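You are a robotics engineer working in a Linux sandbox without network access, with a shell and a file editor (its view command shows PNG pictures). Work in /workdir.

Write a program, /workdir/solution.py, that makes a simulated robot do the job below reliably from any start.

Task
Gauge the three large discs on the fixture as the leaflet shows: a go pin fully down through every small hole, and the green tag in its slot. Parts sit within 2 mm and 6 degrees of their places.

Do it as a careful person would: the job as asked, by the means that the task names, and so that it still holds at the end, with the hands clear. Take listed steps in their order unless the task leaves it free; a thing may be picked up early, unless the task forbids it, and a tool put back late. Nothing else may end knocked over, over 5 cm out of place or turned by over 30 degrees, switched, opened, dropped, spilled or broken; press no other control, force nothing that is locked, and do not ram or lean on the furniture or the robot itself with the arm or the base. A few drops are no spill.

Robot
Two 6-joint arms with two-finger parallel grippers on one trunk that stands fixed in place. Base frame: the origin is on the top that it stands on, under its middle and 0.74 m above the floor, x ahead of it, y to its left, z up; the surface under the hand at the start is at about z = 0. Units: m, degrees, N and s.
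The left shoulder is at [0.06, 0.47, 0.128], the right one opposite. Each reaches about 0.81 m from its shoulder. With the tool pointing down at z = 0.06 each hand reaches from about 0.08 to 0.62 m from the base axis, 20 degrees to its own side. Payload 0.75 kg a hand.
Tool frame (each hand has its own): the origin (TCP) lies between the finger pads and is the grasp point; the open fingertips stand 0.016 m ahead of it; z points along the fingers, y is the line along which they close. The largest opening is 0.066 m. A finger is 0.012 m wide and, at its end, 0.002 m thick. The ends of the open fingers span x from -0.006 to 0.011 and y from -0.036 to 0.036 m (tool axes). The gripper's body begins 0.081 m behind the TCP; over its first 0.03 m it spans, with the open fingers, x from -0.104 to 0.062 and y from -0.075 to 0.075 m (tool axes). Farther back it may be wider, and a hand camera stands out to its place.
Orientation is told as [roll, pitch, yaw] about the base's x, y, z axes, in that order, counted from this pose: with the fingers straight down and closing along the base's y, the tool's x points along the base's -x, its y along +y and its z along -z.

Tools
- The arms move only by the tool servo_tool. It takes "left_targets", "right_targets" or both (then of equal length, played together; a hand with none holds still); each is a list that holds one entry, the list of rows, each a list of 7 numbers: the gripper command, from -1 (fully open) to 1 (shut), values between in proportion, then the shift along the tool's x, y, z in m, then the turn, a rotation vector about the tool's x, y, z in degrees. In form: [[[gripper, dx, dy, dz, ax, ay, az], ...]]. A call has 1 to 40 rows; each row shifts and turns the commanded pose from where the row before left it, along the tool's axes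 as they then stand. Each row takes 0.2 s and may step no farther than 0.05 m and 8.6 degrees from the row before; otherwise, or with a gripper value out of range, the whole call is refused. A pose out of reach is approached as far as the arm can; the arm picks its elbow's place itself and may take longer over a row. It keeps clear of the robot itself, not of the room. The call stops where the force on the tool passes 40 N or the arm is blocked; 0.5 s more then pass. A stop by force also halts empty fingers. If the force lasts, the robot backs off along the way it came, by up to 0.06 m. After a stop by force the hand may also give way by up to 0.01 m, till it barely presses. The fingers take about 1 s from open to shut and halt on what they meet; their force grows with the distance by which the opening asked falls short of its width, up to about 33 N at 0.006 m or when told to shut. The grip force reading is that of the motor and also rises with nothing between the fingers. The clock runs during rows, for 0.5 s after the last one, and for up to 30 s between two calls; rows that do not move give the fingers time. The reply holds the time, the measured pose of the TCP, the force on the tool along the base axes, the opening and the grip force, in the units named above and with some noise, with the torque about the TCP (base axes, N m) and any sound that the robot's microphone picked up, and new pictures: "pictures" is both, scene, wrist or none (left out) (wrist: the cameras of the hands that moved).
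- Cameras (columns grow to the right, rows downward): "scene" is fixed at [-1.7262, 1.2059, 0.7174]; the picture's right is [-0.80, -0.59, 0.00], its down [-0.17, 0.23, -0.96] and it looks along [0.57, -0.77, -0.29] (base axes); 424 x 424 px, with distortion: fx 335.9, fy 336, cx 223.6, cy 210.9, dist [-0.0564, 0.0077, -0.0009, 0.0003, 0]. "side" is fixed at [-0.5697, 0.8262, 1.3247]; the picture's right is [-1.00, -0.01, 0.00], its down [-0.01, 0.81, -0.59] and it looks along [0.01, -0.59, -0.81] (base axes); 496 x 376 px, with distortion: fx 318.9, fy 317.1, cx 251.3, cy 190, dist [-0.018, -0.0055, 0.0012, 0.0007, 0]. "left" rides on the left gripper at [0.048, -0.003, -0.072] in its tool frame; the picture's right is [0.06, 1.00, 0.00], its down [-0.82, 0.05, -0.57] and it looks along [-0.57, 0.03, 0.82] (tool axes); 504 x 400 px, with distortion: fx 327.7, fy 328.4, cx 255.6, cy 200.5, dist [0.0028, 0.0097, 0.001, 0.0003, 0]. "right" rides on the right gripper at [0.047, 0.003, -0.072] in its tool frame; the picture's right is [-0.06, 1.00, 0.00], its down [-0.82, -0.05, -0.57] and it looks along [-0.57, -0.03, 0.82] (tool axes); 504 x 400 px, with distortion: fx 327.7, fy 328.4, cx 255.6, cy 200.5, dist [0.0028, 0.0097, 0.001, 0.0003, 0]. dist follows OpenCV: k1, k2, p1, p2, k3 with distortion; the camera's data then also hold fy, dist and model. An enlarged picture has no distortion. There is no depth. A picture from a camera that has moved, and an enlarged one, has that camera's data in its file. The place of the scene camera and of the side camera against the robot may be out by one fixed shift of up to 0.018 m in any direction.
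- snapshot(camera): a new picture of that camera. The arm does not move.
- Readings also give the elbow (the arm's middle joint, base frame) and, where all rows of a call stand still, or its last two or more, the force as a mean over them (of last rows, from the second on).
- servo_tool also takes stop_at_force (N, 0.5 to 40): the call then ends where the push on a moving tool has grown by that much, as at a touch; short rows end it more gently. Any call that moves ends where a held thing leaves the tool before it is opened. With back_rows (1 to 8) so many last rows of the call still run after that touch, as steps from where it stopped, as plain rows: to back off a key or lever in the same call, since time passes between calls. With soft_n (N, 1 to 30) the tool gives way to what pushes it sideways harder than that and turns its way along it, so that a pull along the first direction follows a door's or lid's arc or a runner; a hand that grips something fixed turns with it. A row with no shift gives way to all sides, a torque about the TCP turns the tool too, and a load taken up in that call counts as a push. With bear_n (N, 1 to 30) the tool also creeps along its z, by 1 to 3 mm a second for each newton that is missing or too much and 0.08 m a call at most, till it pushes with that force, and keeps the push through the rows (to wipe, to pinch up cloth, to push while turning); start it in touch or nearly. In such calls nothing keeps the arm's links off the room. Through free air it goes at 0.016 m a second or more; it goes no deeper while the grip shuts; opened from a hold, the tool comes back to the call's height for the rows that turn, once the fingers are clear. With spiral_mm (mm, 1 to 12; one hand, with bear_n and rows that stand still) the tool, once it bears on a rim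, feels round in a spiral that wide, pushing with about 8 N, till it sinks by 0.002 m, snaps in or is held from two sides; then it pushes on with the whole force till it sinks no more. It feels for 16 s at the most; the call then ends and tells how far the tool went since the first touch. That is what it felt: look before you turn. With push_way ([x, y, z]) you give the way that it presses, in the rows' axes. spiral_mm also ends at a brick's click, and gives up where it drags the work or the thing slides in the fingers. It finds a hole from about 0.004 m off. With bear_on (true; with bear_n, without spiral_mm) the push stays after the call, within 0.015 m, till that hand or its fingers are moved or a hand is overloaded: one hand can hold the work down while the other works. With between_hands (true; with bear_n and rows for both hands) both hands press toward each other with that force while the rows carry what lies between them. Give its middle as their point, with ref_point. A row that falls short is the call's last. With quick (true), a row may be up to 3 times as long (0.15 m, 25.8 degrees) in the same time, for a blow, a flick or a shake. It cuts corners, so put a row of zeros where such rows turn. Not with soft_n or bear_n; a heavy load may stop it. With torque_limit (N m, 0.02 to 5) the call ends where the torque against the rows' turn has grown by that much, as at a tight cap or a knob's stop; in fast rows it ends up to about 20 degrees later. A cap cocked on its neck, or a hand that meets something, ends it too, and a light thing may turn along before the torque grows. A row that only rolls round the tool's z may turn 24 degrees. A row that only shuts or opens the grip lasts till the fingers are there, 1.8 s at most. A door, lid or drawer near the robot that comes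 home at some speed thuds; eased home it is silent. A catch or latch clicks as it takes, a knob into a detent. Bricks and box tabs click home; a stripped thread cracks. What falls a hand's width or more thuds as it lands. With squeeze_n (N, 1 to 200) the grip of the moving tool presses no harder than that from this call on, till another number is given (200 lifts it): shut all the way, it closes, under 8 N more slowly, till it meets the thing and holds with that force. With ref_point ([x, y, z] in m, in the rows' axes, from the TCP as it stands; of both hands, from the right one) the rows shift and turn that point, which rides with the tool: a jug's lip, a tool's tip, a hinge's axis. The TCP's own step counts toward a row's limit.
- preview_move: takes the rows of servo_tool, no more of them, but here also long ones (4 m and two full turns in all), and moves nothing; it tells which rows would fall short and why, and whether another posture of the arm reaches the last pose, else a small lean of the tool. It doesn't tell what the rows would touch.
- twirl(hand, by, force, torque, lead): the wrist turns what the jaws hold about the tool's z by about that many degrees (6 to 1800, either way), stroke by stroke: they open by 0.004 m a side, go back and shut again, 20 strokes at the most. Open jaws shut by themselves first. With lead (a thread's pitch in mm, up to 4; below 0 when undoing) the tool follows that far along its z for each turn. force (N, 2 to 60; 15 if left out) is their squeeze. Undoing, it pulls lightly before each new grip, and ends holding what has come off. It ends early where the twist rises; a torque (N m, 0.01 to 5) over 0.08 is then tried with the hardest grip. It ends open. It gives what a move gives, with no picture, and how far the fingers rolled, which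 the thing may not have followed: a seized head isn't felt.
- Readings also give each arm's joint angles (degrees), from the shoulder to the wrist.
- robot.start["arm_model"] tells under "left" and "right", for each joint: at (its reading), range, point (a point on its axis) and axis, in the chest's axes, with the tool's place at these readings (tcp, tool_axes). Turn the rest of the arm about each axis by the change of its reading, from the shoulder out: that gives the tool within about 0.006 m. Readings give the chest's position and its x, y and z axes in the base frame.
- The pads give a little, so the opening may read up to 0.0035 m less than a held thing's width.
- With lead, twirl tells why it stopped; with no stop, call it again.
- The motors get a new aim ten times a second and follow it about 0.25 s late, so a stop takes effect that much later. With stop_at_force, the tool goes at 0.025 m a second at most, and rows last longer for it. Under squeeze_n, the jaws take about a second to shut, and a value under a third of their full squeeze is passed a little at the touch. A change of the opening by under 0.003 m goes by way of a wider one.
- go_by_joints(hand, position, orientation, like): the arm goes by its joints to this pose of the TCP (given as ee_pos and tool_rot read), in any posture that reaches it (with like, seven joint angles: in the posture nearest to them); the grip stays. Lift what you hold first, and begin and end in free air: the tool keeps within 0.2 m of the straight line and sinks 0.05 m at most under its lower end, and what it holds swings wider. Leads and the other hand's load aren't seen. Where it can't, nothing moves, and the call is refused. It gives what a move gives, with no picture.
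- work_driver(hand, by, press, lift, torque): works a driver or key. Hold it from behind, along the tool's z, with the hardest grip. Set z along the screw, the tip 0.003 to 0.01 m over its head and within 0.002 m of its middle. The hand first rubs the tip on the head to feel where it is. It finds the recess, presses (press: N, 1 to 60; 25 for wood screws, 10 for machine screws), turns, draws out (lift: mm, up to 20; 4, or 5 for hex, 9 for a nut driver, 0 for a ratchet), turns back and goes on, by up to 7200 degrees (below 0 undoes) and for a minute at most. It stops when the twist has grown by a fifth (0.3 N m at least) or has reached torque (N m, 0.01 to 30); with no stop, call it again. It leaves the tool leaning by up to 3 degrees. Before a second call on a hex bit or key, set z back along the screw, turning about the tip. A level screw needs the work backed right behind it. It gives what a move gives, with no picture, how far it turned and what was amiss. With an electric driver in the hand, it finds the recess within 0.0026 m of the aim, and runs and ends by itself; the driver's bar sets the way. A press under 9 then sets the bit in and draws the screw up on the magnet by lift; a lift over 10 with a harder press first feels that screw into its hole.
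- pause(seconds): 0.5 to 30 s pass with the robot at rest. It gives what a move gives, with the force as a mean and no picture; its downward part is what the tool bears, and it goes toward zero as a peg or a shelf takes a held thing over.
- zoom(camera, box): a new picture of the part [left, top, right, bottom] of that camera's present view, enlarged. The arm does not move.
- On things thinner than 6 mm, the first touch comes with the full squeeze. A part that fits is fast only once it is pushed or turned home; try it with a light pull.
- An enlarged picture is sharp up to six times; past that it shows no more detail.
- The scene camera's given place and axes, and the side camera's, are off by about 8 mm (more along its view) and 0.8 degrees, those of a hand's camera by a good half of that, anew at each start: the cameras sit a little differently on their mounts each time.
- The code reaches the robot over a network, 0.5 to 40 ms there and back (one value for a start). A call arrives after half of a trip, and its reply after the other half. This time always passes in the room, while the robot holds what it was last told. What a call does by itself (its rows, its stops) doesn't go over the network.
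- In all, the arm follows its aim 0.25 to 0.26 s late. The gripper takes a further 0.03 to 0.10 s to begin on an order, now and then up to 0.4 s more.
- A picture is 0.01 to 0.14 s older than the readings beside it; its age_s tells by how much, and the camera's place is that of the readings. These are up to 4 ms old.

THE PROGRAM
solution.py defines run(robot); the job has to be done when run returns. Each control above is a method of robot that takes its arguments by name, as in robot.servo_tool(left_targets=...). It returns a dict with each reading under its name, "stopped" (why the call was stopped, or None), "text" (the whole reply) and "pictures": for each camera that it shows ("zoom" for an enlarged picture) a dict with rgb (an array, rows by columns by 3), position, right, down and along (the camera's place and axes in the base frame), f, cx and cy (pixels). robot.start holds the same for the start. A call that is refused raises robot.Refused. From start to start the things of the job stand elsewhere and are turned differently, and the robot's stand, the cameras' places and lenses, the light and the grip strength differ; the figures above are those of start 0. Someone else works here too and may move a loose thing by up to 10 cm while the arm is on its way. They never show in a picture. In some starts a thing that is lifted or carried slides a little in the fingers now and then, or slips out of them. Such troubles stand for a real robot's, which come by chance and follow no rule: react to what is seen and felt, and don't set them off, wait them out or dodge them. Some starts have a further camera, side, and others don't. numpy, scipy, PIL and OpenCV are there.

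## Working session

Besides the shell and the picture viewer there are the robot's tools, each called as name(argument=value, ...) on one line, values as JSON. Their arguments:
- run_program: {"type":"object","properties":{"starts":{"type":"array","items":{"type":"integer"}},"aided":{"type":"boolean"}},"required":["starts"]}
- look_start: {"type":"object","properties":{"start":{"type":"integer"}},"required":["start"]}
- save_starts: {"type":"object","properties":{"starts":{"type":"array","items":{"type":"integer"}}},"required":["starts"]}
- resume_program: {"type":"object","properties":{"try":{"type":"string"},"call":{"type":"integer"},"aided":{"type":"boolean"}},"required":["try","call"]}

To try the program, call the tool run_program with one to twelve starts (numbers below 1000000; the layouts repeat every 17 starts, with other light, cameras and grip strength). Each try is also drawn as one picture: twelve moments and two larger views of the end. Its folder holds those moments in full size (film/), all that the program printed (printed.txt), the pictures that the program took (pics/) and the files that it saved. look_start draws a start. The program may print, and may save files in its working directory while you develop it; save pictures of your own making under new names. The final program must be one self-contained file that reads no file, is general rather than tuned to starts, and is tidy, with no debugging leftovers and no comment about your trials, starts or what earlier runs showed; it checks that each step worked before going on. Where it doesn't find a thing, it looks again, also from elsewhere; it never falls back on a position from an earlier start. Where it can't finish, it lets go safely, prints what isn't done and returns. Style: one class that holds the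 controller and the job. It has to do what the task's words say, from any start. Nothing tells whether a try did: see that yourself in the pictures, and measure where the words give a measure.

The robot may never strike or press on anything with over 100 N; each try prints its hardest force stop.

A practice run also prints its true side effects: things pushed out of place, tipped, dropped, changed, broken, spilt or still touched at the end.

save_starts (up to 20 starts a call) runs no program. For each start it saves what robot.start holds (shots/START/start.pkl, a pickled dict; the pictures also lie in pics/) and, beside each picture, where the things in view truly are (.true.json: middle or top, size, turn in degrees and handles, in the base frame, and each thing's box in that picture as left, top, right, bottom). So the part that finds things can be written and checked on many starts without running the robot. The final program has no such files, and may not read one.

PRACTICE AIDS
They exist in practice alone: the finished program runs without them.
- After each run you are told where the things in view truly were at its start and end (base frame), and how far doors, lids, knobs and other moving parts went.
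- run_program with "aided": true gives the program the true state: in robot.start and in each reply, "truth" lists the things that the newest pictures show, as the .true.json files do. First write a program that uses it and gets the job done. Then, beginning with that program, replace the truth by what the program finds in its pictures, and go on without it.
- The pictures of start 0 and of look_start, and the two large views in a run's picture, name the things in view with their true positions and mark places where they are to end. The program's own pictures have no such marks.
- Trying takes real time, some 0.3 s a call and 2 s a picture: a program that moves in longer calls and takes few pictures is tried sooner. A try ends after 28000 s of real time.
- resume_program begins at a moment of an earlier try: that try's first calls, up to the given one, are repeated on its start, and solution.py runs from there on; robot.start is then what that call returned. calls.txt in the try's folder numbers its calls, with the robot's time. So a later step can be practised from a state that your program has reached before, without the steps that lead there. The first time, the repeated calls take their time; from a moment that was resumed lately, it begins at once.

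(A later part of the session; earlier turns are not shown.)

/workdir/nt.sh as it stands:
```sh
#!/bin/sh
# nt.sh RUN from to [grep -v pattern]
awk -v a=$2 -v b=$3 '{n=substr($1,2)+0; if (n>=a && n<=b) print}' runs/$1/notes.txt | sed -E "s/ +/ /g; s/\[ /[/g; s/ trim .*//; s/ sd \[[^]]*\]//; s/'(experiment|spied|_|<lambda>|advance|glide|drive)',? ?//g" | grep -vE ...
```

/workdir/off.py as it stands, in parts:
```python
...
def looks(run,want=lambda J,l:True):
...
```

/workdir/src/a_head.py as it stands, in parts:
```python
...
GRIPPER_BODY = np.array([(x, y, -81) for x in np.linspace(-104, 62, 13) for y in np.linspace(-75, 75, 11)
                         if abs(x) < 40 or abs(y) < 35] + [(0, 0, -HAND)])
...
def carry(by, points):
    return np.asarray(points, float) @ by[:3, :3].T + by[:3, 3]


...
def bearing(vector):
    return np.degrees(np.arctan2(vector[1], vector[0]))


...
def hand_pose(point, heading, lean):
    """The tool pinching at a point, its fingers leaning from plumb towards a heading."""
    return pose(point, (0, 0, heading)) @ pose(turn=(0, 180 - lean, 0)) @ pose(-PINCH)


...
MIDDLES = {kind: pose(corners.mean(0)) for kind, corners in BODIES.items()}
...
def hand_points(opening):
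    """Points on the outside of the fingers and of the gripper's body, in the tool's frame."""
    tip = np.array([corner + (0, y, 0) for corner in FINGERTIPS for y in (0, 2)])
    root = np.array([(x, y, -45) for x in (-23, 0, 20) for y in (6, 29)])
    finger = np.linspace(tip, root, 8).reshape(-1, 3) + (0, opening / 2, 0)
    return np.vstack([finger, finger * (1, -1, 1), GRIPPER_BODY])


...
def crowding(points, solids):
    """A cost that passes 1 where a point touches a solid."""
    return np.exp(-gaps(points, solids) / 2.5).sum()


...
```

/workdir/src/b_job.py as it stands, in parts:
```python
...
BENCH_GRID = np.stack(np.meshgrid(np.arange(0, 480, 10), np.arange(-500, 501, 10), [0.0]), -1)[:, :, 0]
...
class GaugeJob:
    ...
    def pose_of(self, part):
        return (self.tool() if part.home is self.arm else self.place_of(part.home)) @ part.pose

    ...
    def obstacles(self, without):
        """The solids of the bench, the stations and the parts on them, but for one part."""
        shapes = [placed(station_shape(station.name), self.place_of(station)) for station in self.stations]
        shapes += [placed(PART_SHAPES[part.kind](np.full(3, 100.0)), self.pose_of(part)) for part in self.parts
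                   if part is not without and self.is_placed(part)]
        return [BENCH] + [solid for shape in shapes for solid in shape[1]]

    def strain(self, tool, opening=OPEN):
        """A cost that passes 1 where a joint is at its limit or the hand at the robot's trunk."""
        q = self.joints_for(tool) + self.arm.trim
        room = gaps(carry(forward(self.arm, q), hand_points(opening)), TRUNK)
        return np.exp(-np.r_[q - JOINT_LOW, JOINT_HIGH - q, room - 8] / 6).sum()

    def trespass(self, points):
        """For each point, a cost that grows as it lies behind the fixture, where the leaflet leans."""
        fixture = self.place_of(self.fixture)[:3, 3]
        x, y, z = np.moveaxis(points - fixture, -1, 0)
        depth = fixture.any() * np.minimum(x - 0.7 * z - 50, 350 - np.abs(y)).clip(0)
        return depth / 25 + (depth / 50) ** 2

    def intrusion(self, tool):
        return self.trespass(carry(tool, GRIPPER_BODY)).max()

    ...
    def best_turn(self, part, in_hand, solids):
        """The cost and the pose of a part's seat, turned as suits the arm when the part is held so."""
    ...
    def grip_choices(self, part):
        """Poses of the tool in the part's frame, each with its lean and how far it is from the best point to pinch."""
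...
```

```bash
cd /workdir && W=150 ./nt.sh 043_start2004 378 700 "see |settle|SEARCH|ease|stray 1 " | awk '!s[$0]++' | head -70; sed -n 1,75p src/a_head.py
```

```text
[378 p95] STOPPED ['work', 'put', 'put', 'insert', 'travel', 'move', ] DEV SLIP in row 5
[379 p95] ===== pin 6 from None t 556.6
[381 p96] stray 900 0.63 [207.8 -132.8 3.4] tilt 57 way 91
[384 p98] stray 513 0.67 [207.2 -133.4 3.9] tilt 69 way 87
[384 p98] PLAN left pin cost 15.32 lean 45.0 heading 85.99 q [75. 46. 64. 10. 49. 156.] strain 0.17 gap -5.44
[384 p98] PLAN right pin cost 12.01 lean 45.0 heading 86.94 q [70. 29. 94. -7. 80. -14.] strain 0.0 gap -5.44
[384 p98] ===== pin 6 from fixture t 566.9
[402 p102] ===== pin 6 from None t 596.7
[404 p103] stray 585 0.7 [208.1 -132.9 1. ] tilt 85 way 87
[407 p105] stray 537 0.66 [207.2 -133.8 3.4] tilt 91 way 86
[407 p105] PLAN left pin cost 19.61 lean -60.0 heading -95.36 q [74. 43. 70. 17. 39. -32.] strain 0.06 gap -5.57
[407 p105] PLAN right pin cost 20.55 lean 75.0 heading 85.6 q [69. 24. 100. -5. 70. -14.] strain 0.0 gap -5.47
[407 p105] ===== pin 6 from fixture t 605.3
[408 p105] PLAN left pin cost 19.61 lean -60.0 heading -95.36 q [74. 43. 70. 17. 39. -32.] strain 0.06 gap -5.57
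[423 p109] ===== pin 6 from None t 635.0
[426 p110] stray 852 0.55 [209.1 -131.7 -2.7] tilt 87 way 87
[429 p112] stray 878 0.64 [207.2 -133.8 3.9] tilt 87 way 86
[429 p112] PLAN left pin cost 20.42 lean 65.0 heading 85.43 q [75. 47. 61. 9. 52. 156.] strain 0.18 gap -5.49
[429 p112] PLAN right pin cost 20.68 lean 110.0 heading 86.05 q [61. 6. 131. 24. 24. -45.] strain 0.13 gap -5.45
[429 p112] ===== pin 6 from fixture t 650.8
[430 p112] PLAN left pin cost 20.42 lean 65.0 heading 85.43 q [75. 47. 61. 9. 52. 156.] strain 0.18 gap -5.49
[449 p116] ===== pin 6 from None t 688.3
[452 p117] stray 706 0.71 [208.3 -133.6 3.1] tilt 89 way 86
[455 p119] stray 586 0.65 [207.3 -134. 3.6] tilt 88 way 86
[455 p119] PLAN left pin cost 21.03 lean -65.0 heading -94.44 q [75. 47. 59. 9. 52. -24.] strain 0.07 gap -5.6
[455 p119] PLAN right pin cost 21.01 lean 70.0 heading 86.18 q [69. 25. 99. -5. 73. -15.] strain 0.0 gap -5.52
[455 p119] ===== pin 6 from fixture t 702.8
[470 p123] ===== pin 6 from None t 725.0
[472 p124] stray 561 0.71 [207.8 -132.9 4.2] tilt 81 way 87
[475 p126] stray 489 0.66 [207.2 -134.1 4.3] tilt 86 way 86
[475 p126] PLAN left pin cost 21.14 lean -55.0 heading -94.54 q [74. 43. 71. 17. 38. -32.] strain 0.05 gap -5.56
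[475 p126] PLAN right pin cost 20.55 lean 105.0 heading 86.09 q [62. 7. 128. 16. 28. -37.] strain 0.06 gap -5.44
[475 p126] ===== pin 6 from fixture t 732.9
[492 p130] ===== pin 6 from None t 762.4
[494 p131] stray 539 0.72 [207.9 -133.2 2.2] tilt 87 way 86
[497 p133] stray 585 0.65 [207. -134.2 3.7] tilt 91 way 86
[497 p133] PLAN left pin cost 21.96 lean -65.0 heading -94.97 q [74. 45. 64. 12. 47. -27.] strain 0.05 gap -5.61
[497 p133] PLAN right pin cost 22.35 lean 120.0 heading 85.68 q [60. 5. 136. 45. 18. -67.] strain 0.36 gap -5.47
[497 p133] ===== pin 6 from fixture t 771.3
[498 p133] PLAN left pin cost 21.96 lean -65.0 heading -94.97 q [74. 45. 64. 12. 47. -27.] strain 0.05 gap -5.61
[516 p137] ===== pin 6 from None t 803.1
[519 p138] stray 706 0.7 [207.4 -133.2 5.7] tilt 80 way 88
[522 p140] stray 511 0.67 [207. -133.9 4.5] tilt 86 way 86
[522 p140] PLAN left pin cost 19.75 lean 55.0 heading 85.73 q [74. 42. 72. 17. 37. 149.] strain 0.09 gap -5.72
[522 p140] PLAN right pin cost 19.19 lean 55.0 heading 86.33 q [71. 34. 88. -8. 88. -13.] strain 0.01 gap -5.72
[522 p140] ===== pin 6 from fixture t 818.1
[539 p144] ===== pin 6 from None t 842.6
[541 p145] stray 515 0.7 [207.6 -133.6 3. ] tilt 85 way 87
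[544 p147] stray 536 0.65 [206.9 -134.4 3.4] tilt 90 way 86
[544 p147] PLAN left pin cost 22.78 lean 75.0 heading 85.2 q [75. 52. 49. 6. 65. 159.] strain 0.35 gap -5.49
[544 p147] PLAN right pin cost 22.2 lean -90.0 heading -94.2 q [66. 15. 115. 0. 51. 161.] strain 0.3 gap -4.67
[544 p147] ===== pin 6 from fixture t 849.6
[559 p151] ===== pin 6 from None t 874.0
[561 p152] stray 633 0.69 [208. -133.5 1.7] tilt 85 way 86
[564 p154] stray 585 0.66 [207. -134.5 3.3] tilt 91 way 86
[564 p154] PLAN left pin cost 23.05 lean 75.0 heading 84.92 q [75. 52. 50. 6. 63. 158.] strain 0.31 gap -5.47
[564 p154] PLAN right pin cost 22.82 lean 120.0 heading 85.52 q [60. 5. 135. 44. 18. -66.] strain 0.34 gap -5.43
[564 p154] ===== pin 6 from fixture t 884.8
[582 p158] ===== pin 6 from None t 912.5
[584 p159] stray 566 0.71 [207.3 -133.8 6.5] tilt 79 way 87
[587 p161] stray 536 0.66 [206.9 -134.5 3.5] tilt 89 way 86
[587 p161] PLAN left pin cost 22.7 lean 70.0 heading 85.29 q [75. 49. 57. 8. 56. 157.] strain 0.2 gap -5.4
[587 p161] PLAN right pin cost 22.45 lean -60.0 heading -94.13 q [71. 32. 90. -7. 86. 167.] strain 0.53 gap -5.5
[587 p161] ===== pin 6 from fixture t 921.5
[604 p165] ===== pin 6 from None t 950.8
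[606 p166] stray 633 0.71 [208.1 -133.8 1.7] tilt 88 way 86
[609 p168] stray 633 0.66 [206.9 -134.4 3.5] tilt 90 way 86
[609 p168] PLAN left pin cost 23.48 lean 70.0 heading 85.16 q [75. 48. 58. 8. 56. 157.] strain 0.19 gap -5.45
[609 p168] PLAN right pin cost 23.82 lean 90.0 heading 85.74 q [67. 16. 114. 0. 51. -19.] strain 0.0 gap -4.55
[609 p168] ===== pin 6 from fixture t 962.2
"""Hole check: a disc and three go pins on each nest of the fixture, then the tag in its slot.

Lengths are in mm and angles in degrees; poses are 4 x 4 matrices. All things are found by
laying their outlines over the pictures of the hand cameras. The same pictures tell how far
each arm truly is from its readings.
"""
from functools import lru_cache
from itertools import product
from types import SimpleNamespace

import cv2
import numpy as np
from numpy.linalg import inv, norm
from scipy.ndimage import gaussian_filter1d, maximum_filter1d
from scipy.spatial.transform import Rotation

HANDS = ("left", "right")
SIDE = {"left": 1.0, "right": -1.0}

# The arm and its hand.
UPPER_ARM, ELBOW_CRANK, FOREARM, HAND = 305.85, 11.227, 300.0, 199.7
JOINT_LOW = np.array([-170.0, -100.0, 35.0, -120.0, 12.0, -168.0])
JOINT_HIGH = np.array([170.0, 66.0, 167.0, 120.0, 122.0, 168.0])
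OPEN = 66.0
FINGERTIP = 16.0
FINGERTIPS = np.array([(x, 0, FINGERTIP) for x in (-1.5, 3.5, 8.5)])
PINCH = np.array([2.5, 0.0, 8.0])
GRIPPER_BODY = np.array([(x, y, -81) for x in np.linspace(-104, 62, 13) for y in np.linspace(-75, 75, 11)
                         if abs(x) < 40 or abs(y) < 35] + [(0, 0, -HAND)])

# The parts, each with its origin in the middle of its foot.
DISC_RADIUS, DISC_HEIGHT, HOLE_CIRCLE, HOLE_RADIUS = 21.9, 5.0, 15.73, 3.04
PIN_LENGTH, SHANK_LENGTH, SHANK_RADIUS, HANDLE_RADIUS = 50.0, 18.0, 2.62, 5.9
TAG_HALF_WIDTH, TAG_HALF_THICK, TAG_HEIGHT = 25.0, 1.1, 56.0
TAG_PRINT = [(0, y, z) for y in range(-18, 19) for z in range(33, 52, 2)]

# The three stations: half depth, half width and height of the plate, and the places on it.
PLATES = {"fixture": (42.0, 150.0, 16.7), "rack": (57.5, 57.5, 16.5), "stand": (72.5, 75.0, 9.2)}
NESTS = ((0.0, 110.0), (0.0, 30.0), (0.0, -50.0))
NEST_RADIUS, NEST_TOP, SPIGOT_TOP = 20.75, 32.0, 40.4
SLOT, SLOT_TOP, SLOT_FLOOR = (10.0, -113.0), 34.0, 20.0
PEGS = ((40.0, 40.0), (-35.0, 40.0), (-35.0, -40.0))
PEG_SEAT, PEG_TOP = 23.7, 31.1
TAG_HOLDER, TAG_HOLDER_TOP, TAG_HOLDER_FLOOR = (40.0, -38.0), 22.0, 13.0
RACK_HOLES = tuple((x, y) for x in (-36.0, 0.0, 36.0) for y in (-36.0, 0.0, 36.0))
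RACK_FLOOR = 5.0
BENCH_HUE = (0.66, 1.0, 1.32)


# ---------------------------------------------------------------- poses and the arm

def pose(shift=(0, 0, 0), turn=(0, 0, 0)):
    """The pose with that origin and that rotation vector."""
    result = np.eye(4)
    result[:3, :3] = Rotation.from_rotvec(np.radians(turn)).as_matrix()
    result[:3, 3] = shift
    return result


def twist(of):
    """Shift and rotation vector of a pose."""
    return np.r_[of[:3, 3], np.degrees(Rotation.from_matrix(of[:3, :3]).as_rotvec())]


def upright(xy, z=0.0, yaw=0.0):
    return pose((xy[0], xy[1], z), (0, 0, yaw))


def raised(of, by):
    return pose((0, 0, by)) @ of


def carry(by, points):
    return np.asarray(points, float) @ by[:3, :3].T + by[:3, 3]
```

```bash
cd /workdir && cat drops.py; cat off.py; cat mkresume.py; sed -n 75,175p src/a_head.py
```

```text
import re,sys,cv2,glob
from show import files
from mont import mont
def lost(d): return [(m.group(2),int(m.group(1))) for m in re.finditer(r'p(\d+)\] LOST (\w+ \d)',open(d+'/notes.txt').read())]
if __name__=='__main__':
    ims=[];names=[]
    for d in sorted(glob.glob('runs/019*')):
        F=files(d); L=dict(lost(d))
        for a in sys.argv[2:]:
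            n,k=a.split(':'); ims.append(cv2.imread(F[L[n]+int(k)])); names.append(f'{d[-3:]} {L[n]+int(k)}')
    cv2.imwrite(sys.argv[1],mont(ims,3,(504,400),names))
"""replay looks of a run offline"""
import glob,pickle,sys,time,copy,numpy as np,cv2
exec(open('src/a_head.py').read()); exec(open('src/b_job.py').read())
from show import files
np.set_printoptions(suppress=True,linewidth=200,precision=2)
def looks(run,want=lambda J,l:True):
    d='runs/'+run if not run.startswith('runs') else run; D=pickle.load(open(d+'/log.pkl','rb')); F=files(d)
    P={p['id']:p for r in D['log'] for p in r.get('pictures',{}).values()}
    B={h:white_balance(dict(rgb=cv2.imread([f for f in F[1:] if h in f][0])[...,::-1])) for h in HANDS if any(h in f for f in F[1:])}
    for l in D['looks']:
        J=GaugeJob.__new__(GaugeJob); J.__dict__.update(l['job']); J.reading=l['reading']
        for p in J.parts: p.style=STYLES['fallen tag' if p.style.width==50 else p.kind]; p.turn_known|=p.kind!='disc'
        J.__dict__.setdefault('bare',np.ones(BENCH_GRID.shape[:2],np.uint8))
        if not want(J,l): continue
        V=[]
        for i,f in zip(l['ids'],l['free']):
            v=make_view(dict(P[i],rgb=cv2.imread(F[i])[...,::-1]),getattr(J.arm,'balance',B[J.arm.name])); v.free=cv2.imdecode(f,0); v.slopes=[s*v.free[...,None] for s in v.slopes]; v.id=i; V.append(v)
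        yield J,V,l
def draw(v,shape,at,k=2,im=None,col=(255,0,255)):
    if im is None: im=cv2.resize(v.rgb[...,::-1].clip(0,255).astype(np.uint8),None,fx=k,fy=k,interpolation=cv2.INTER_CUBIC)
    e=np.vstack(shape[0]); e=e[unhidden(e[:,:3],inv(at)[:3,3],shape[1])]
    for u in visible_edges(v,e,at)[1]: cv2.circle(im,(int(round(((u[0]+.5)*k-.5)*16)),int(round(((u[1]+.5)*k-.5)*16))),14,col,-1,cv2.LINE_AA,4)
    return im
"""mkresume.py RUN CALL EXPERIMENT: solution.py that goes on from that call with the job's state of then"""
import sys, pickle, base64, subprocess
run,n,e=sys.argv[1],int(sys.argv[2]),sys.argv[3]
D=pickle.load(open(f'runs/{run}/log.pkl','rb'))
look=[l for l in D['looks'] if l['call']<=n][-1]; J=look['job']; print('state of call',look['call'])
for a in J['arms']: a.aim=D['log'][n]['aims'][a.name]
subprocess.run(['./mk.sh',e],check=True)
open('solution.py','a').write(f"\n\nimport base64\n_e = experiment\ndef experiment(self):\n    self.__dict__.update(pickle.loads(base64.b64decode({base64.b64encode(pickle.dumps(J))!r})))\n    _e(self)\n")


def wrap(angle, period=360.0):
    return (angle + period / 2) % period - period / 2


def bearing(vector):
    return np.degrees(np.arctan2(vector[1], vector[0]))


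def towards(angle):
    return np.array([np.cos(np.radians(angle)), np.sin(np.radians(angle))])


def tilt(of):
    return np.degrees(np.arccos(np.clip(of[2, 2], -1, 1)))


def hand_pose(point, heading, lean):
    """The tool pinching at a point, its fingers leaning from plumb towards a heading."""
    return pose(point, (0, 0, heading)) @ pose(turn=(0, 180 - lean, 0)) @ pose(-PINCH)


def forward(arm, q):
    """The tool's pose at six joint angles."""
    spin = -SIDE[arm.name]
    upper, fore = np.radians([q[1] + ELBOW_CRANK, q[1] + q[2]])
    wrist = (UPPER_ARM * np.sin(upper) + FOREARM * np.sin(fore), 0,
             UPPER_ARM * np.cos(upper) + FOREARM * np.cos(fore))
    hand = np.eye(4)
    hand[:3, :3] = Rotation.from_euler("ZYZ", [spin * q[3], q[4], spin * q[5]], True).as_matrix()
    hand[:3, 3] = HAND * hand[:3, 2]
    return pose(arm.shoulder, (0, 0, spin * q[0])) @ pose(wrist, (0, q[1] + q[2], 0)) @ hand


def inverse(arm, tool):
    """The six joint angles for a pose of the tool, with the elbow up."""
    spin = -SIDE[arm.name]
    wrist = tool[:3, 3] - HAND * tool[:3, 2] - arm.shoulder
    cosine = (wrist @ wrist - UPPER_ARM ** 2 - FOREARM ** 2) / (2 * UPPER_ARM * FOREARM)
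    bend = np.arccos(np.clip(cosine, -1, 1))
    upper = (np.arctan2(norm(wrist[:2]), wrist[2])
             - np.arctan2(FOREARM * np.sin(bend), UPPER_ARM + FOREARM * np.cos(bend)))
    waist, upper, bend = bearing(wrist), np.degrees(upper), np.degrees(bend)
    forearm = Rotation.from_euler("ZY", [waist, upper + bend], True)
    roll, pitch, turn = (forearm.inv() * Rotation.from_matrix(tool[:3, :3])).as_euler("ZYZ", True)
    return np.array([spin * waist, upper - ELBOW_CRANK, bend + ELBOW_CRANK,
                     spin * roll, pitch, spin * turn])


# ---------------------------------------------------------------- outlines of the things
# A shape is a list of edges and a list of convex solids that may hide them. Each row of an
# edge is a point, the way along the edge, the contrast (1: brighter on its left, -1: darker,
# 0: either) and how far off the model may be there. Each row of a solid is a bounding plane.

def ring(xy, z, radius, contrast=0, slop=0.1, count=None):
    angle = np.linspace(0, 2 * np.pi, count or int(12 + 2.5 * radius), endpoint=False)
    c, s, one = np.cos(angle), np.sin(angle), np.ones_like(angle)
    return np.c_[xy[0] + radius * c, xy[1] + radius * s, z * one, -s, c, 0 * one,
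                 contrast * one, slop * one]


def stroke(start, end, contrast=0, slop=0.1, spacing=2.5):
    start, way = np.asarray(start, float), np.subtract(end, start)
    count = max(int(norm(way) / spacing) + 1, 4)
    points = start + np.outer((np.arange(count) + 0.5) / count, way)
    return np.c_[points, np.tile(np.r_[way / norm(way), contrast, slop], (count, 1))]


def frame(xy, z, half_x, half_y, contrast=0, slop=0.1, corner=0.0, spacing=2.5):
    """A level rectangle without its corners."""
    ends = [np.array([xy[0] + i * half_x, xy[1] + j * half_y, z])
            for i, j in ((-1, -1), (1, -1), (1, 1), (-1, 1), (-1, -1))]
    cuts = [corner * (b - a) / norm(b - a) for a, b in zip(ends, ends[1:])]
    return np.vstack([stroke(a + cut, b - cut, contrast, slop, spacing)
                      for a, b, cut in zip(ends, ends[1:], cuts)])


def rod(eye, radius, low, high, slop):
    """The outline of a cylinder round the z axis. Each end is its z, its radius and the z where its chamfer begins."""
    half = np.degrees(np.arccos(min(radius / norm(eye[:2]), 1.0)))
    sides = [radius * towards(bearing(eye) + sign * half) for sign in (-1, 1)]
    edges = [stroke((*xy, low[2]), (*xy, high[2]), 0, slop, 1.5) for xy in sides]
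    for z, end_radius, shoulder in (low, high):
        outer, inner = ring((0, 0), shoulder, radius, 0, 1.5 * slop, 28), ring((0, 0), z, end_radius, 0, 1.5 * slop, 28)
        out, sight = outer[:, :2] / radius, eye - outer[:, :3]
        sideways = (out * sight[:, :2]).sum(1)
        endways = np.sign(z - shoulder) * sight[:, 2]
        chamfer_seen = sideways * abs(z - shoulder) + endways * (radius - end_radius) > 0
        edges += [outer[chamfer_seen != (sideways > 0)], inner[chamfer_seen != (endways > 0)]]
    return edges


def drum(xy, low, high, radius):
    sides = [(*towards(a), 0, -radius - towards(a) @ xy) for a in range(0, 360, 20)]
    return np.array(sides + [(0, 0, -1, low), (0, 0, 1, -high)])


def block(xy, low, high, half_x, half_y):
    return np.array([(1, 0, 0, -xy[0] - half_x), (-1, 0, 0, xy[0] - half_x),
                     (0, 1, 0, -xy[1] - half_y), (0, -1, 0, xy[1] - half_y),
```

```bash
cd /workdir && grep -n "def hand_points" -B22 -A32 src/a_head.py; grep -l "left the fingers\|slipped\|leaves the" runs/*/notes.txt | head -40; grep -h "STOPPED" runs/*/notes.txt | grep -v "DEV SLIP" | sed -E 's/.*\] //' | sed -E 's/[0-9.]+/N/g' | sort | uniq -c | sort -rn | head
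```

```text
236-        solids.append(block(TAG_HOLDER, top, TAG_HOLDER_TOP, 9, 31))
237-    else:
238-        edges += [ring(xy, top + 0.3, 3.3, -1, 0.15) for xy in RACK_HOLES]
239-    if name != "fixture":
240-        edges.append(frame((0, 0), 0.3, half_x, half_y, 0, 0.4, 4))
241-    return edges, solids
242-
243-
244-def placed(shape, at):
245-    edges = [np.c_[carry(at, e[:, :3]), e[:, 3:6] @ at[:3, :3].T, e[:, 6:]] for e in shape[0]]
246-    return edges, [solid @ inv(at) for solid in shape[1]]
247-
248-
249-def finger_outline(opening, side):
250-    """Corners of a finger's outline as the hand camera sees it, in the tool's frame."""
251-    y = opening / 2 - 0.075
252-    corners = np.array([(17.2, y + 22.1, -29), (8.53, y + 1.6, FINGERTIP), (8.53, y, FINGERTIP),
253-                        (-1.47, y, FINGERTIP), (-21.4, y + 5.6, -39)])
254-    return corners * (1, side, 1)
255-
256-
257-@lru_cache
258:def hand_points(opening):
259-    """Points on the outside of the fingers and of the gripper's body, in the tool's frame."""
260-    tip = np.array([corner + (0, y, 0) for corner in FINGERTIPS for y in (0, 2)])
261-    root = np.array([(x, y, -45) for x in (-23, 0, 20) for y in (6, 29)])
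262-    finger = np.linspace(tip, root, 8).reshape(-1, 3) + (0, opening / 2, 0)
263-    return np.vstack([finger, finger * (1, -1, 1), GRIPPER_BODY])
264-
265-
266-def gaps(points, solids):
267-    """How far each solid is from the nearest of the points; below 0 where one lies inside it."""
268-    starts = np.cumsum([0] + [len(solid) for solid in solids[:-1]])
269-    planes = np.vstack(solids)
270-    return np.maximum.reduceat(planes[:, :3] @ points.T + planes[:, 3:], starts).min(1)
271-
272-
273-def crowding(points, solids):
274-    """A cost that passes 1 where a point touches a solid."""
275-    return np.exp(-gaps(points, solids) / 2.5).sum()
276-
277-
278-# ---------------------------------------------------------------- pictures
279-
280-def white_balance(picture):
281-    """Gains that give the bench its true blue, whatever the colour cast of the camera and the light."""
282-    pixels = cv2.blur(np.float32(picture["rgb"]), (5, 5)).reshape(-1, 3) + 1
283-    red, green, blue = pixels.T
284-    bench = pixels[(blue > 1.25 * red) & (green > 0.7 * np.median(green))]
285-    return np.float32(BENCH_HUE / np.median(np.vstack([BENCH_HUE, bench / bench[:, 1:2]]), axis=0))
286-
287-
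288-def make_view(picture, balance=1.0):
289-    rgb = cv2.GaussianBlur(np.asarray(picture["rgb"], np.float32), (0, 0), 0.6)
290-    softer = cv2.GaussianBlur(rgb, (0, 0), 1.6)
     15 stopped in row N (left hand): the held thing left the tool; the commanded pose is now the measured one
      4 stopped in row N (right hand): the force on the tool passed its limit at N N (the readings are from after the stop); the commanded pose is now the measured one
      4 stopped in row N (left hand): it sank and bears again, or is held from two sides; the commanded pose is now the measured one
      2 stopped in row N (left hand): the force on the tool passed its limit at N N (the readings are from after the stop); the commanded pose is now the measured one
      1 stopped in row N (right hand): the held thing left the tool; the commanded pose is now the measured one
```

```bash
cd /workdir && for f in runs/*/notes.txt; do awk -v f=$f '/=====/{p=$4" "$5} /held thing left/{print f, p}' $f; done | sed 's/runs.//; s/.notes.txt//' | tr '\n' ';'; echo
cat > t43.py <<'E'
from off import *
import sys
run=sys.argv[1]; ids=[int(a) for a in sys.argv[2:]]
for J,V,l in looks(run,lambda J,l:l['ids'][-1] in ids):
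    part=J.parts[-1]; print(l['ids'],J.arm.name,part.home and part.home.name, (J.pose_of(part)@MIDDLES['tag'])[:3,3], bearing(J.pose_of(part)[:,2]), [ (s.name,J.arm.state[s.states].round()) for s in J.stations])
    style, source, solids = part.style, J.pose_of(part), J.obstacles(part)
    for J.arm in J.arms:
      print(J.arm.name)
      for lean in range(20,66,5):
        g=hand_pose((0,0,36),0,lean); print('  seat',lean,round(J.best_turn(part,inv(g),solids)[0],2),end='')
      print()
    for grip, lean, off in J.grip_choices(part):
        tool=source@grip
        if 25<lean<100: print(lean,round(off,1),'strain %.2f crowd %.2f intr %.2f body %.2f'%(2*J.strain(tool,style.opening),crowding(carry(tool, hand_points(style.opening)), solids),J.intrusion(tool),4*crowding(carry(tool, GRIPPER_BODY), solids)))
E
OMP_NUM_THREADS=1 python t43.py 043_start2002 199 215
```

```text
011_start21 disc 1;018_start55 disc 1;021_start201 disc 2;021_start206 disc 3;023_start201 disc 2;023_start201 disc 2;025_start113 disc 1;025_start113 disc 1;025_start115 disc 1;029_start222 disc 2;029_start223 disc 1;029_start237 disc 1;029_start237 disc 1;034_start237 tag 1;042_start2007 disc 3;043_start2010 disc 2;
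[198, 199] right rack [ 150.38 -284.49    1.82] 61.76003234571791 [('fixture', array([253., -60.,  -1.])), ('rack', array([ 277., -363.,   -6.])), ('stand', array([190., 252.,   6.]))]
left
  seat 20 100.44  seat 25 100.67  seat 30 100.99  seat 35 101.43  seat 40 102.03  seat 45 102.84  seat 50 103.9  seat 55 105.32  seat 60 112.2  seat 65 inf
right
  seat 20 1.69  seat 25 1.89  seat 30 1.89  seat 35 1.83  seat 40 1.75  seat 45 1.69  seat 50 1.65  seat 55 1.63  seat 60 6.73  seat 65 inf
35 0 strain 0.02 crowd 4779143.18 intr 0.00 body 19116572.74
35 6.5 strain 0.02 crowd 360987.76 intr 0.00 body 1443951.04
40 0 strain 0.01 crowd 43611.04 intr 0.00 body 174444.14
40 6.8 strain 0.01 crowd 2856.35 intr 0.00 body 11425.42
45 0 strain 0.01 crowd 377.25 intr 0.00 body 1509.00
45 7.1 strain 0.01 crowd 25.47 intr 0.00 body 101.89
50 0 strain 0.00 crowd 39.54 intr 0.00 body 88.02
50 7.3 strain 0.00 crowd 10.34 intr 0.00 body 37.63
55 0 strain 0.00 crowd 37.30 intr 0.00 body 61.80
55 7.5 strain 0.00 crowd 1.95 intr 0.00 body 3.46
60 0 strain 0.00 crowd 22.98 intr 0.00 body 0.86
60 7.6 strain 0.00 crowd 1.17 intr 0.00 body 0.34
65 0 strain 0.00 crowd 23.12 intr 0.00 body 0.20
65 7.6 strain 0.00 crowd 1.12 intr 0.00 body 0.17
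70 0 strain 0.01 crowd 22.75 intr 0.00 body 0.03
70 7.6 strain 0.01 crowd 1.08 intr 0.00 body 0.00
75 0 strain 0.01 crowd 21.83 intr 0.00 body 0.00
75 7.5 strain 0.01 crowd 1.08 intr 0.00 body 0.00
80 0 strain 0.02 crowd 20.39 intr 0.00 body 0.00
80 7.3 strain 0.02 crowd 1.08 intr 0.00 body 0.00
85 0 strain 0.04 crowd 18.56 intr 0.00 body 0.00
85 7.1 strain 0.04 crowd 1.08 intr 0.00 body 0.00
90 0 strain 0.08 crowd 16.46 intr 0.00 body 0.00
90 6.8 strain 0.07 crowd 1.08 intr 0.00 body 0.00
95 0 strain 0.16 crowd 18.22 intr 0.00 body 0.00
95 7.1 strain 0.14 crowd 1.08 intr 0.00 body 0.00
[214, 215] right fixture [ 147.72 -175.68    0.87] 75.28508970757525 [('fixture', array([253., -60.,  -1.])), ('rack', array([ 278., -362.,   -6.])), ('stand', array([190., 252.,   6.]))]
left
  seat 20 100.44  seat 25 100.67  seat 30 100.99  seat 35 101.43  seat 40 102.03  seat 45 102.84  seat 50 103.9  seat 55 105.32  seat 60 112.2  seat 65 inf
right
  seat 20 1.69  seat 25 1.89  seat 30 1.89  seat 35 1.83  seat 40 1.74  seat 45 1.68  seat 50 1.65  seat 55 1.63  seat 60 6.73  seat 65 inf
35 0 strain 0.14 crowd 1142138.22 intr 0.00 body 4568466.12
35 6.3 strain 0.14 crowd 90201.98 intr 0.00 body 360793.03
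40 0 strain 0.07 crowd 10081.72 intr 0.00 body 40302.16
40 6.7 strain 0.07 crowd 701.22 intr 0.00 body 2800.08
45 0 strain 0.04 crowd 90.14 intr 0.00 body 348.88
45 7.0 strain 0.03 crowd 9.79 intr 0.00 body 39.18
50 0 strain 0.02 crowd 29.11 intr 0.00 body 17.44
50 7.2 strain 0.02 crowd 5.69 intr 0.00 body 17.15
55 0 strain 0.01 crowd 31.56 intr 0.00 body 19.04
55 7.3 strain 0.01 crowd 3.28 intr 0.00 body 7.35
60 0 strain 0.01 crowd 29.52 intr 0.00 body 6.58
60 7.4 strain 0.00 crowd 1.72 intr 0.00 body 0.85
65 0 strain 0.00 crowd 29.17 intr 0.00 body 4.77
65 7.4 strain 0.00 crowd 1.65 intr 0.00 body 0.74
70 0 strain 0.00 crowd 27.63 intr 0.00 body 1.31
70 7.3 strain 0.00 crowd 1.48 intr 0.00 body 0.07
75 0 strain 0.00 crowd 25.89 intr 0.00 body 0.15
75 7.2 strain 0.00 crowd 1.46 intr 0.00 body 0.01
80 0 strain 0.00 crowd 23.89 intr 0.00 body 0.02
80 7.0 strain 0.00 crowd 1.46 intr 0.00 body 0.00
85 0 strain 0.01 crowd 21.52 intr 0.00 body 0.00
85 6.8 strain 0.01 crowd 1.46 intr 0.00 body 0.00
90 0 strain 0.02 crowd 19.28 intr 0.00 body 0.00
90 6.5 strain 0.01 crowd 1.45 intr 0.00 body 0.00
95 0 strain 0.05 crowd 23.45 intr 0.00 body 0.00
95 7.0 strain 0.04 crowd 1.45 intr 0.00 body 0.00
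```

```bash
cd /workdir && W=300 ./nt.sh 043_start2002 817 828 "see "; W=300 ./nt.sh 043_start2002 904 926 "see |settle"; W=300 ./nt.sh 043_start2002 1003 1022 "see |settle";  W=140 ./nt.sh 043_start2002 1099 99999 "see |settle|SEARCH|ease|fingers|=====|stray|PLAN left" | awk '!s[$0]++' | head -50
```

```text
[817 p197] stray 2008 0.77 [150.4 -284.5 1.8] tilt 91 way 62
[817 p197] PLAN left tag cost 113.5 lean -80.0 heading -119.19 q [83. 72. 11. 6. 87. -36.] strain 51.95 gap -0.2
[817 p197] PLAN right tag cost 8.65 lean 55.0 heading 61.78 q [64. 16. 122. 0. 78. 2.] strain 0.0 gap -0.2
[817 p197] ===== tag 1 from rack t 1186.2
[817 p197] PLAN right tag cost 8.65 lean 55.0 heading 61.78 q [64. 16. 122. 0. 78. 2.] strain 0.0 gap -0.2
[820 p199] stray 1 0.78 [150.9 -284.5 2. ] tilt 89 way 62 moved [-0.2 -0.5 0.2 0.2 -2.8 1.3]
[822 p199] settle True 1 from [-3.7 -1.5 -0.9] to [-2.2 -0.5 -2.2] [-0. 0.7 0.1]
[824 p201] stray 1 0.67 [151.5 -284.6 0.7] tilt 93 way 62 moved [1.4 -0.5 0.2 -0.6 4.1 -2.7]
[826 p201] settle False 2 from [-2.6 -1.1 -0.3] to [1.8 3. 2.8] [0.7 -0.5 -0.1]
[826 p201] ===== tag 1 from None t 1202.0
[826 p201] SEARCH tag 1
[828 p202] stray 2076 0.79 [149.8 -284.4 1. ] tilt 94 way 61
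[904 p222] stray 2008 0.77 [174.5 -279.4 2.3] tilt 89 way 60
[904 p222] PLAN left tag cost 113.27 lean -80.0 heading -120.91 q [81. 72. 11. 7. 90. -40.] strain 51.93 gap 0.23
[904 p222] PLAN right tag cost 8.87 lean 65.0 heading 60.2 q [59. 10. 126. 0. 68. -2.] strain 0.0 gap 0.23
[904 p222] ===== tag 1 from rack t 1320.3
[904 p222] PLAN right tag cost 8.87 lean 65.0 heading 60.2 q [59. 10. 126. 0. 68. -2.] strain 0.0 gap 0.23
[907 p224] stray 1 0.73 [174.7 -279.7 1.7] tilt 93 way 60 moved [0.6 -0.3 -0.1 0.7 3.9 0.1]
[910 p226] stray 1 0.67 [175.5 -279.4 2.2] tilt 93 way 60 moved [-0.6 -0.5 0.6 -0.3 -0.4 -0. ]
[918 p226] ease (-0.1 1.6 32.7 F2) (-1.0 0.3 29.1 F3) (-0.4 0.8 24.3 F3) (-0.2 0.3 19.9 F4) (-0.4 -0.1 15.4 F4) (0.3 0.2 11.2 F4) (1.0 0.7 8.6 F7) (2.4 1.7 6.4 F12)
[919 p226] fingers 0 0.0 24.9
[920 p226] fingers 66.0 65.7 0.1
[924 p226] ease (0.1 0.1 -30.1 F6) (-0.9 -0.9 -21.7 F-6) (-0.5 -0.5 -14.3 F-7) (-1.1 -0.5 -6.7 F-7) (-0.6 0.5 1.2 F-6)
[924 p226] ===== tag 1 from None t 1348.7
[924 p226] SEARCH tag 1
[926 p227] stray 2352 0.81 [204.4 -295.5 11. ] tilt 91 way 73
[1003 p247] stray 1800 0.78 [175.2 -277.1 2.1] tilt 89 way 60
[1003 p247] PLAN left tag cost 113.29 lean -75.0 heading -120.75 q [80. 72. 11. 10. 87. -40.] strain 51.99 gap 0.12
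[1003 p247] PLAN right tag cost 8.9 lean 65.0 heading 60.19 q [59. 10. 126. 0. 68. -1.] strain 0.0 gap 0.12
[1003 p247] ===== tag 1 from rack t 1471.1
[1003 p247] PLAN right tag cost 8.9 lean 65.0 heading 60.19 q [59. 10. 126. 0. 68. -1.] strain 0.0 gap 0.12
[1006 p249] stray 1 0.74 [175.5 -277.4 1.6] tilt 93 way 60 moved [0.5 -0.4 -0.2 0.6 4.4 0.9]
[1009 p251] stray 1 0.67 [176.3 -277.4 1.9] tilt 92 way 60 moved [-0.4 -0.7 0.4 -0.2 -0.9 -0.7]
[1015 p251] ease (-0.8 0.9 33.8 F4) (-0.9 1.0 30.2 F4) (-0.7 1.0 25.6 F4) (0.6 -0.3 21.3 F4) (0.5 -0.4 16.4 F4) (1.0 0.3 13.5 F6) (2.5 1.8 11.0 F13)
[1020 p251] ease (0.1 0.1 -30.1 F13) (0.7 0.8 -26.2 F-6) (0.1 1.0 -17.4 F-6) (-0.4 0.3 -10.0 F-6) (-0.3 0.8 -2.7 F-6) (-0.8 0.1 1.9 F-6)
[1020 p251] ===== tag 1 from None t 1493.5
[1020 p251] SEARCH tag 1
[1022 p252] stray 2188 0.81 [174.6 -276.7 1.7] tilt 91 way 60
[1099 p272] PLAN right tag cost 9.3 lean 75.0 heading 62.01 q [59. 8. 127. -1. 64. -2.] strain 0.0 gap 0.1
[1120 p278] LAY tag 1 lean 73.19
[1131 p278] LAY done True [148. -206. 1.] tilt 89 way 75
[1136 p281] PLAN right tag cost 9.58 lean 70.0 heading 75.38 q [74. 19. 110. -0. 71. -1.] strain 0.0 gap -0.79
[1156 p287] LAY tag 1 lean 70.43
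[1168 p287] LAY done True [173. -292. -1.] tilt 86 way 60
[1173 p290] PLAN right tag cost 9.17 lean 70.0 heading 60.83 q [59. 10. 125. -1. 66. -1.] strain 0.0 gap 0.08
[1194 p296] LAY tag 1 lean 66.75
[1204 p296] LAY done True [141. -206. 1.] tilt 87 way 75
[1209 p299] PLAN right tag cost 9.52 lean 70.0 heading 75.97 q [74. 18. 111. -0. 69. -2.] strain 0.0 gap -0.8
[1230 p305] LAY tag 1 lean 71.21
[1241 p305] LAY done True [176. -294. 0.] tilt 86 way 60
[1246 p308] PLAN right tag cost 8.95 lean 70.0 heading 60.42 q [59. 9. 126. -0. 64. -1.] strain 0.0 gap 0.47
[1267 p314] LAY tag 1 lean 69.16
[1277 p314] LAY done True [141. -156. 2.] tilt 86 way 75
[1282 p317] PLAN right tag cost 6.51 lean 55.0 heading 75.86 q [76. 37. 84. -0. 94. 0.] strain 0.02 gap -0.37
[1307 p325] held tag 1 null 65 3 1.33 best 65 3 1.33 moved [0.1 -0.2 0.2 0.5 -0.4 -0.6] foot [25.4 -0.7 38.5] w 48.6
[1312 p327] held tag 1 null 64 4 1.3 best 64 4 1.3 moved [0.1 0. 0.2 0.5 -0.5 -0.9] foot [25.4 -0.5 38.5] w 48.6
[1324 p329] held tag 1 null 64 4 1.74 best 64 4 1.74 moved [0.2 0.1 0.3 0.7 -0.6 -0.8] foot [25.4 -0.5 38.7] w 48.6
[1327 p331] held tag 1 null 64 4 1.6 best 64 4 1.6 moved [0.3 -0.2 0.2 0.6 -0.9 -0.7] foot [25.3 -0.7 38.7] w 48.6
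[1339 p333] held tag SLID 55 null 28 40 2.08 best 66 3 0.43 moved [6. 0.1 5.1 0.1 -2.1 -0.1] foot [30.4 0.1 44.1] w 48.6
[1342 p335] held tag 1 null 63 6 0.07 best 63 6 0.07 moved [-0.1 -0. -0. -0.1 -0. 0.1] foot [30.3 0.1 44. ] w 48.6
[1352 p337] held tag 1 null 65 4 2.31 best 65 4 2.31 moved [-0.2 -0.4 -0.4 -0.2 1.1 0.1] foot [31. -0.1 43.1] w 48.6
[1356 p339] held tag 1 null 68 1 0.54 best 68 1 0.54 moved [-0.3 -0.1 -0.2 -0.2 1.1 0.1] foot [30.8 0.2 43.4] w 48.6
[1376 p341] measure tag 1 True 84 [0.95 0.61 0.35 0.41] 0.95 [0.1 0.1 -0. -0. 0. -0.3]
```

```bash
cd /workdir && cat > t44.py <<'E'
from off import *
import sys
run=sys.argv[1]; ids=[int(a) for a in sys.argv[2:]]
for J,V,l in looks(run,lambda J,l:l['ids'][-1] in ids):
    self=J; part=J.parts[-1]; print(l['ids'],J.arm.name,[ (s.name,J.arm.state[s.states].round()) for s in J.stations])
    shoulder = self.arms[part.kind != "disc"].shoulder
    room = 10 * cv2.distanceTransform(np.pad(self.bare, 1), cv2.DIST_L2, 5)[1:-1, 1:-1]
    beyond = BENCH_GRID + 0.35 * (part.kind != "disc") * (BENCH_GRID - shoulder) * (1, 1, 0)
    unfit = (np.exp((55 - room) / 10) + ((norm(BENCH_GRID - shoulder, axis=2) - 340) / 120) ** 2
                 + np.exp((norm(BENCH_GRID - self.arm.shoulder, axis=2) - 600) / 25)
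                 + np.exp((150 - BENCH_GRID[..., 0]) / 30) + self.trespass(beyond))
    for i in range(46,-1,-2):
        print('%3d '%(10*i)+''.join(' #' if not self.bare[i,j] else ' .' if unfit[i,j]>19.5 else '%2d'%round(unfit[i,j]) for j in range(90,4,-2)))
E
OMP_NUM_THREADS=1 python t44.py 043_start2000 240;  OMP_NUM_THREADS=1 python t44.py 043_start2002 210
```

```text
[239, 240] left [('fixture', array([151., -10.,   0.])), ('rack', array([  75., -267.,  176.])), ('stand', array([171., 323.,  -2.]))]
[209, 210] right [('fixture', array([253., -60.,  -1.])), ('rack', array([ 278., -363.,   -6.])), ('stand', array([190., 252.,   6.]))]Traceback (most recent call last):
  File "/workdir/t44.py", line 13, in <module>
    print('%3d '%(10*i)+''.join(' #' if not self.bare[i,j] else ' .' if unfit[i,j]>19.5 else '%2d'%round(unfit[i,j]) for j in range(90,4,-2)))
                        ~~~~~~~^^^^^^^^^^^^^^^^^^^^^^^^^^^^^^^^^^^^^^^^^^^^^^^^^^^^^^^^^^^^^^^^^^^^^^^^^^^^^^^^^^^^^^^^^^^^^^^^^^^^^^^^^^^^^^
  File "/workdir/t44.py", line 13, in <genexpr>
    print('%3d '%(10*i)+''.join(' #' if not self.bare[i,j] else ' .' if unfit[i,j]>19.5 else '%2d'%round(unfit[i,j]) for j in range(90,4,-2)))
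                                            ~~~~~~~~~^^^^^
IndexError: index 90 is out of bounds for axis 1 with size 48
Traceback (most recent call last):
  File "/workdir/t44.py", line 13, in <module>
    print('%3d '%(10*i)+''.join(' #' if not self.bare[i,j] else ' .' if unfit[i,j]>19.5 else '%2d'%round(unfit[i,j]) for j in range(90,4,-2)))
                        ~~~~~~~^^^^^^^^^^^^^^^^^^^^^^^^^^^^^^^^^^^^^^^^^^^^^^^^^^^^^^^^^^^^^^^^^^^^^^^^^^^^^^^^^^^^^^^^^^^^^^^^^^^^^^^^^^^^^^
  File "/workdir/t44.py", line 13, in <genexpr>
    print('%3d '%(10*i)+''.join(' #' if not self.bare[i,j] else ' .' if unfit[i,j]>19.5 else '%2d'%round(unfit[i,j]) for j in range(90,4,-2)))
                                            ~~~~~~~~~^^^^^
IndexError: index 90 is out of bounds for axis 1 with size 48
```

```bash
cd /workdir && sed -i 's/\[i,j\]/[j,i]/g' t44.py; OMP_NUM_THREADS=1 python t44.py 043_start2000 240;  OMP_NUM_THREADS=1 python t44.py 043_start2002 210; ls runs/043_start2000 runs/043_start2000/film
```

```text
[239, 240] left [('fixture', array([151., -10.,   0.])), ('rack', array([  75., -267.,  176.])), ('stand', array([171., 323.,  -2.]))]
460  . . . . # # # # # # # # # # # # # # # # # # # # # # # # . . . . . . . . . . . . . . .
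440  . . . . # # # # # # # # # # # # # # # # # # # # # # # . . . . . . . . . . . . . . . .
420  . . . . # # # # # # # # # # # # # # # # # # # # # # # . . . . . . . . . . . . . . . .
400  . # . # # # # # # # # # # # # # # # # # # # # # # # # # . . . . . . . . . . . . . . .
380  . # . # # # # # # # # # # # # # # # # # # # # # # # # # # . . . . . . . . . . . . . .
360  . . . . . # # # # # # # # # # # # # # # # # # # # # # # # # . . . . . . . . . . . . .
340  . . . . . # # # # # # # # # # # # # # # # # # # # # # # # # # . . . . . . . . . . . .
320  . . . . . . # # # # # # # # # # # # # # # # # # # # # # # # . . . . . . . . . . . . .
300  . . . . . . . . . . . . # # . . . . . . . . . . . . . . # . . . . . . . . . . . . . .
280  . . . . . . . . . . . . . . . . . . . . . . . . . . . . . . . . . . . . . . . . . . .
260  . . . . . # . . .1713 . . . # . .13161616161515151618 . . . . . . . . . . . . . . . .
240  . # # . . # # # . .14 . # # # . .1413131212121112121417 . . . . . . . . . . . . . . .
220  # # # # # # # # . .12 . . # # # . . . . .1919191919 . . . . . . . . . . . . . . . . .
200  # # # # # # # # . .1118 . # . . . . . . . . . . . . . . . . . . . . . . . . . . . . .
180  # # # # # # # # . .1213 . # # # # # # # # # # # # # # # # # # . . . . . . . . . . . .
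160  # # # # # # # # # .1412 . . # # # # # # # # # # # # # # # # # . . . . . . . . . . # #
140  # # # # # # # # . .13 . . . # # # # # # # # # # # # # # # # # . . . . . . . . . # # #
120  # # # # # # # # . .15 . # . # # # # # # # # . . . . . . . . . # # # # # # . . # # # #
100  # # # # # # # # . .17 . . . # # # # # . . # .18181819 . . . . # # # # # # . . # # . .
 80  # # . . . # # . . . . . . . . . . . . # . . . .1813131518 . . # # # # # # . . # . . #
 60  # # . . . . . . . . . . . . . . . . . # # . . . . . . . . . . # # # # # # . . # # # #
 40  # # . . . . . # . . . . . . . . . . . . # # # . . . . . . . . # # # # # # . . # . # #
 20  # # . . . . . . . . . . . # . . . . # # . # # . . . . . . . . # # # # # # . . # # # #
  0  # # . . . . . . . . . . . . . . . . # # # # # . . . . . . . . . . . . . . . . . # # #
[209, 210] right [('fixture', array([253., -60.,  -1.])), ('rack', array([ 278., -363.,   -6.])), ('stand', array([190., 252.,   6.]))]
460  # # . . . # # # # # # # # # # # # # # # # # # # # # # # # . . . . . . . . . . . . . .
440  # # . . . . . # # # # # # # # # # # # # # # # # # # # # # . . . . . . .191514 . . # .
420  # . . . . . . . . . # # # # # # # # # # # # # # # # # # # . . . . . .191514 . . # # #
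400  # . . . . . . . . . . . . . . # # # # # # # # # # # # # . . . . . . .191514 . . # # #
380  . . . . . . . . . . . . . . . . # # # # # # # # # # # # # . . . . . . .181413 . . # .
360  . . . . . . . . . . . . . . . . . . . . # # # # # # # # . . .1818 . . . . . . . . . .
340  . . . . . . . . . . . . . . .161516 . . . . . . # # # # . .15141317 . # # . . # # # .
320  . . . . . . . . . . . . . .171312131416 . . . . . . . . . . .161113 . # # # # # # # .
300  . . . . . . . . . . . . . .1516 . . . . . . . # . . . . . . . .1013 . # # # # # # # .
280  . . . . . . . . . . # . . .14 . . # # # # # # # # # # # # # # . 816 . # # # # # # # .
260  . . . . . . . . # # # # . .12 . . # # # # # # # # # # # # # # . 611 . . # # # # # # .
240  . . . # # # # # # # # # .181119 . # # # # # # # # # # # # # # . 5 412 . # # # # # # .
220  . . . . # # # # # # # # .171018 . # # # # # # # # # # # # # # . 5 410 . . . # # # # .
200  . . . . # # # # # # # # . . 916 . . . # # # # # . . . . . . .15 7 . .161316 . . . .17
180  . . . . # # # # # # # # . . 9 9151618 . . . . .16 5 5 5 5 5 5 315 . # . .16 6 6 6 7 7
160  . . . . # # # # # # # # . . 9 7 6 6 6 7 7 7 6 6 4 2 1 1 1 1 2 8 . # # # # . 7 4 9 . .
140  . . . . # # # # # # # # . .10 8 7 5 4 4 4 3 3 3 2 2 2 2 1 2 314 . # # # .18 610 . . #
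120  # . . . # # # # # # # # . . . .1710 7 6 5 4 4 3 3 3 3 3 3 3 410 . . . # .1111 . . # #
100  # # . . . . . . . . . . . . . . . . .1914 8 7 6 6 6 5 5 5 5 6 7 916 . . .14 . . # # #
 80  # . . . . . . . . . . . . . # # # . . . .18121111111111111111111113151615 . . # # # #
 60  # # # . . . . . . . . . . . . # # # # # . . . . . . . . . . . . . . . . . . . # # # #
 40  # # # # . . . . . . . . . . . . # # # # # . . . . . . . . . . . . . . . . . . # # # #
 20  # # # # . . . . . . . . . . . . . # # . # # . . . . . # . . . . . . . . . . . # # # #
  0  # # # # # . . . . . . . . . . . . # . # # # # . . . # # # . . . . . . . . . . # # # #
runs/043_start2000:
calls.txt
film
film.png
log.pkl
notes.txt
pics
printed.txt
solution.py

runs/043_start2000/film:
00_0s.png
01_54s.png
02_138s.png
03_277s.png
04_385s.png
05_612s.png
06_838s.png
07_1216s.png
08_1432s.png
09_1778s.png
10_2079s.png
11_2525s.png
```

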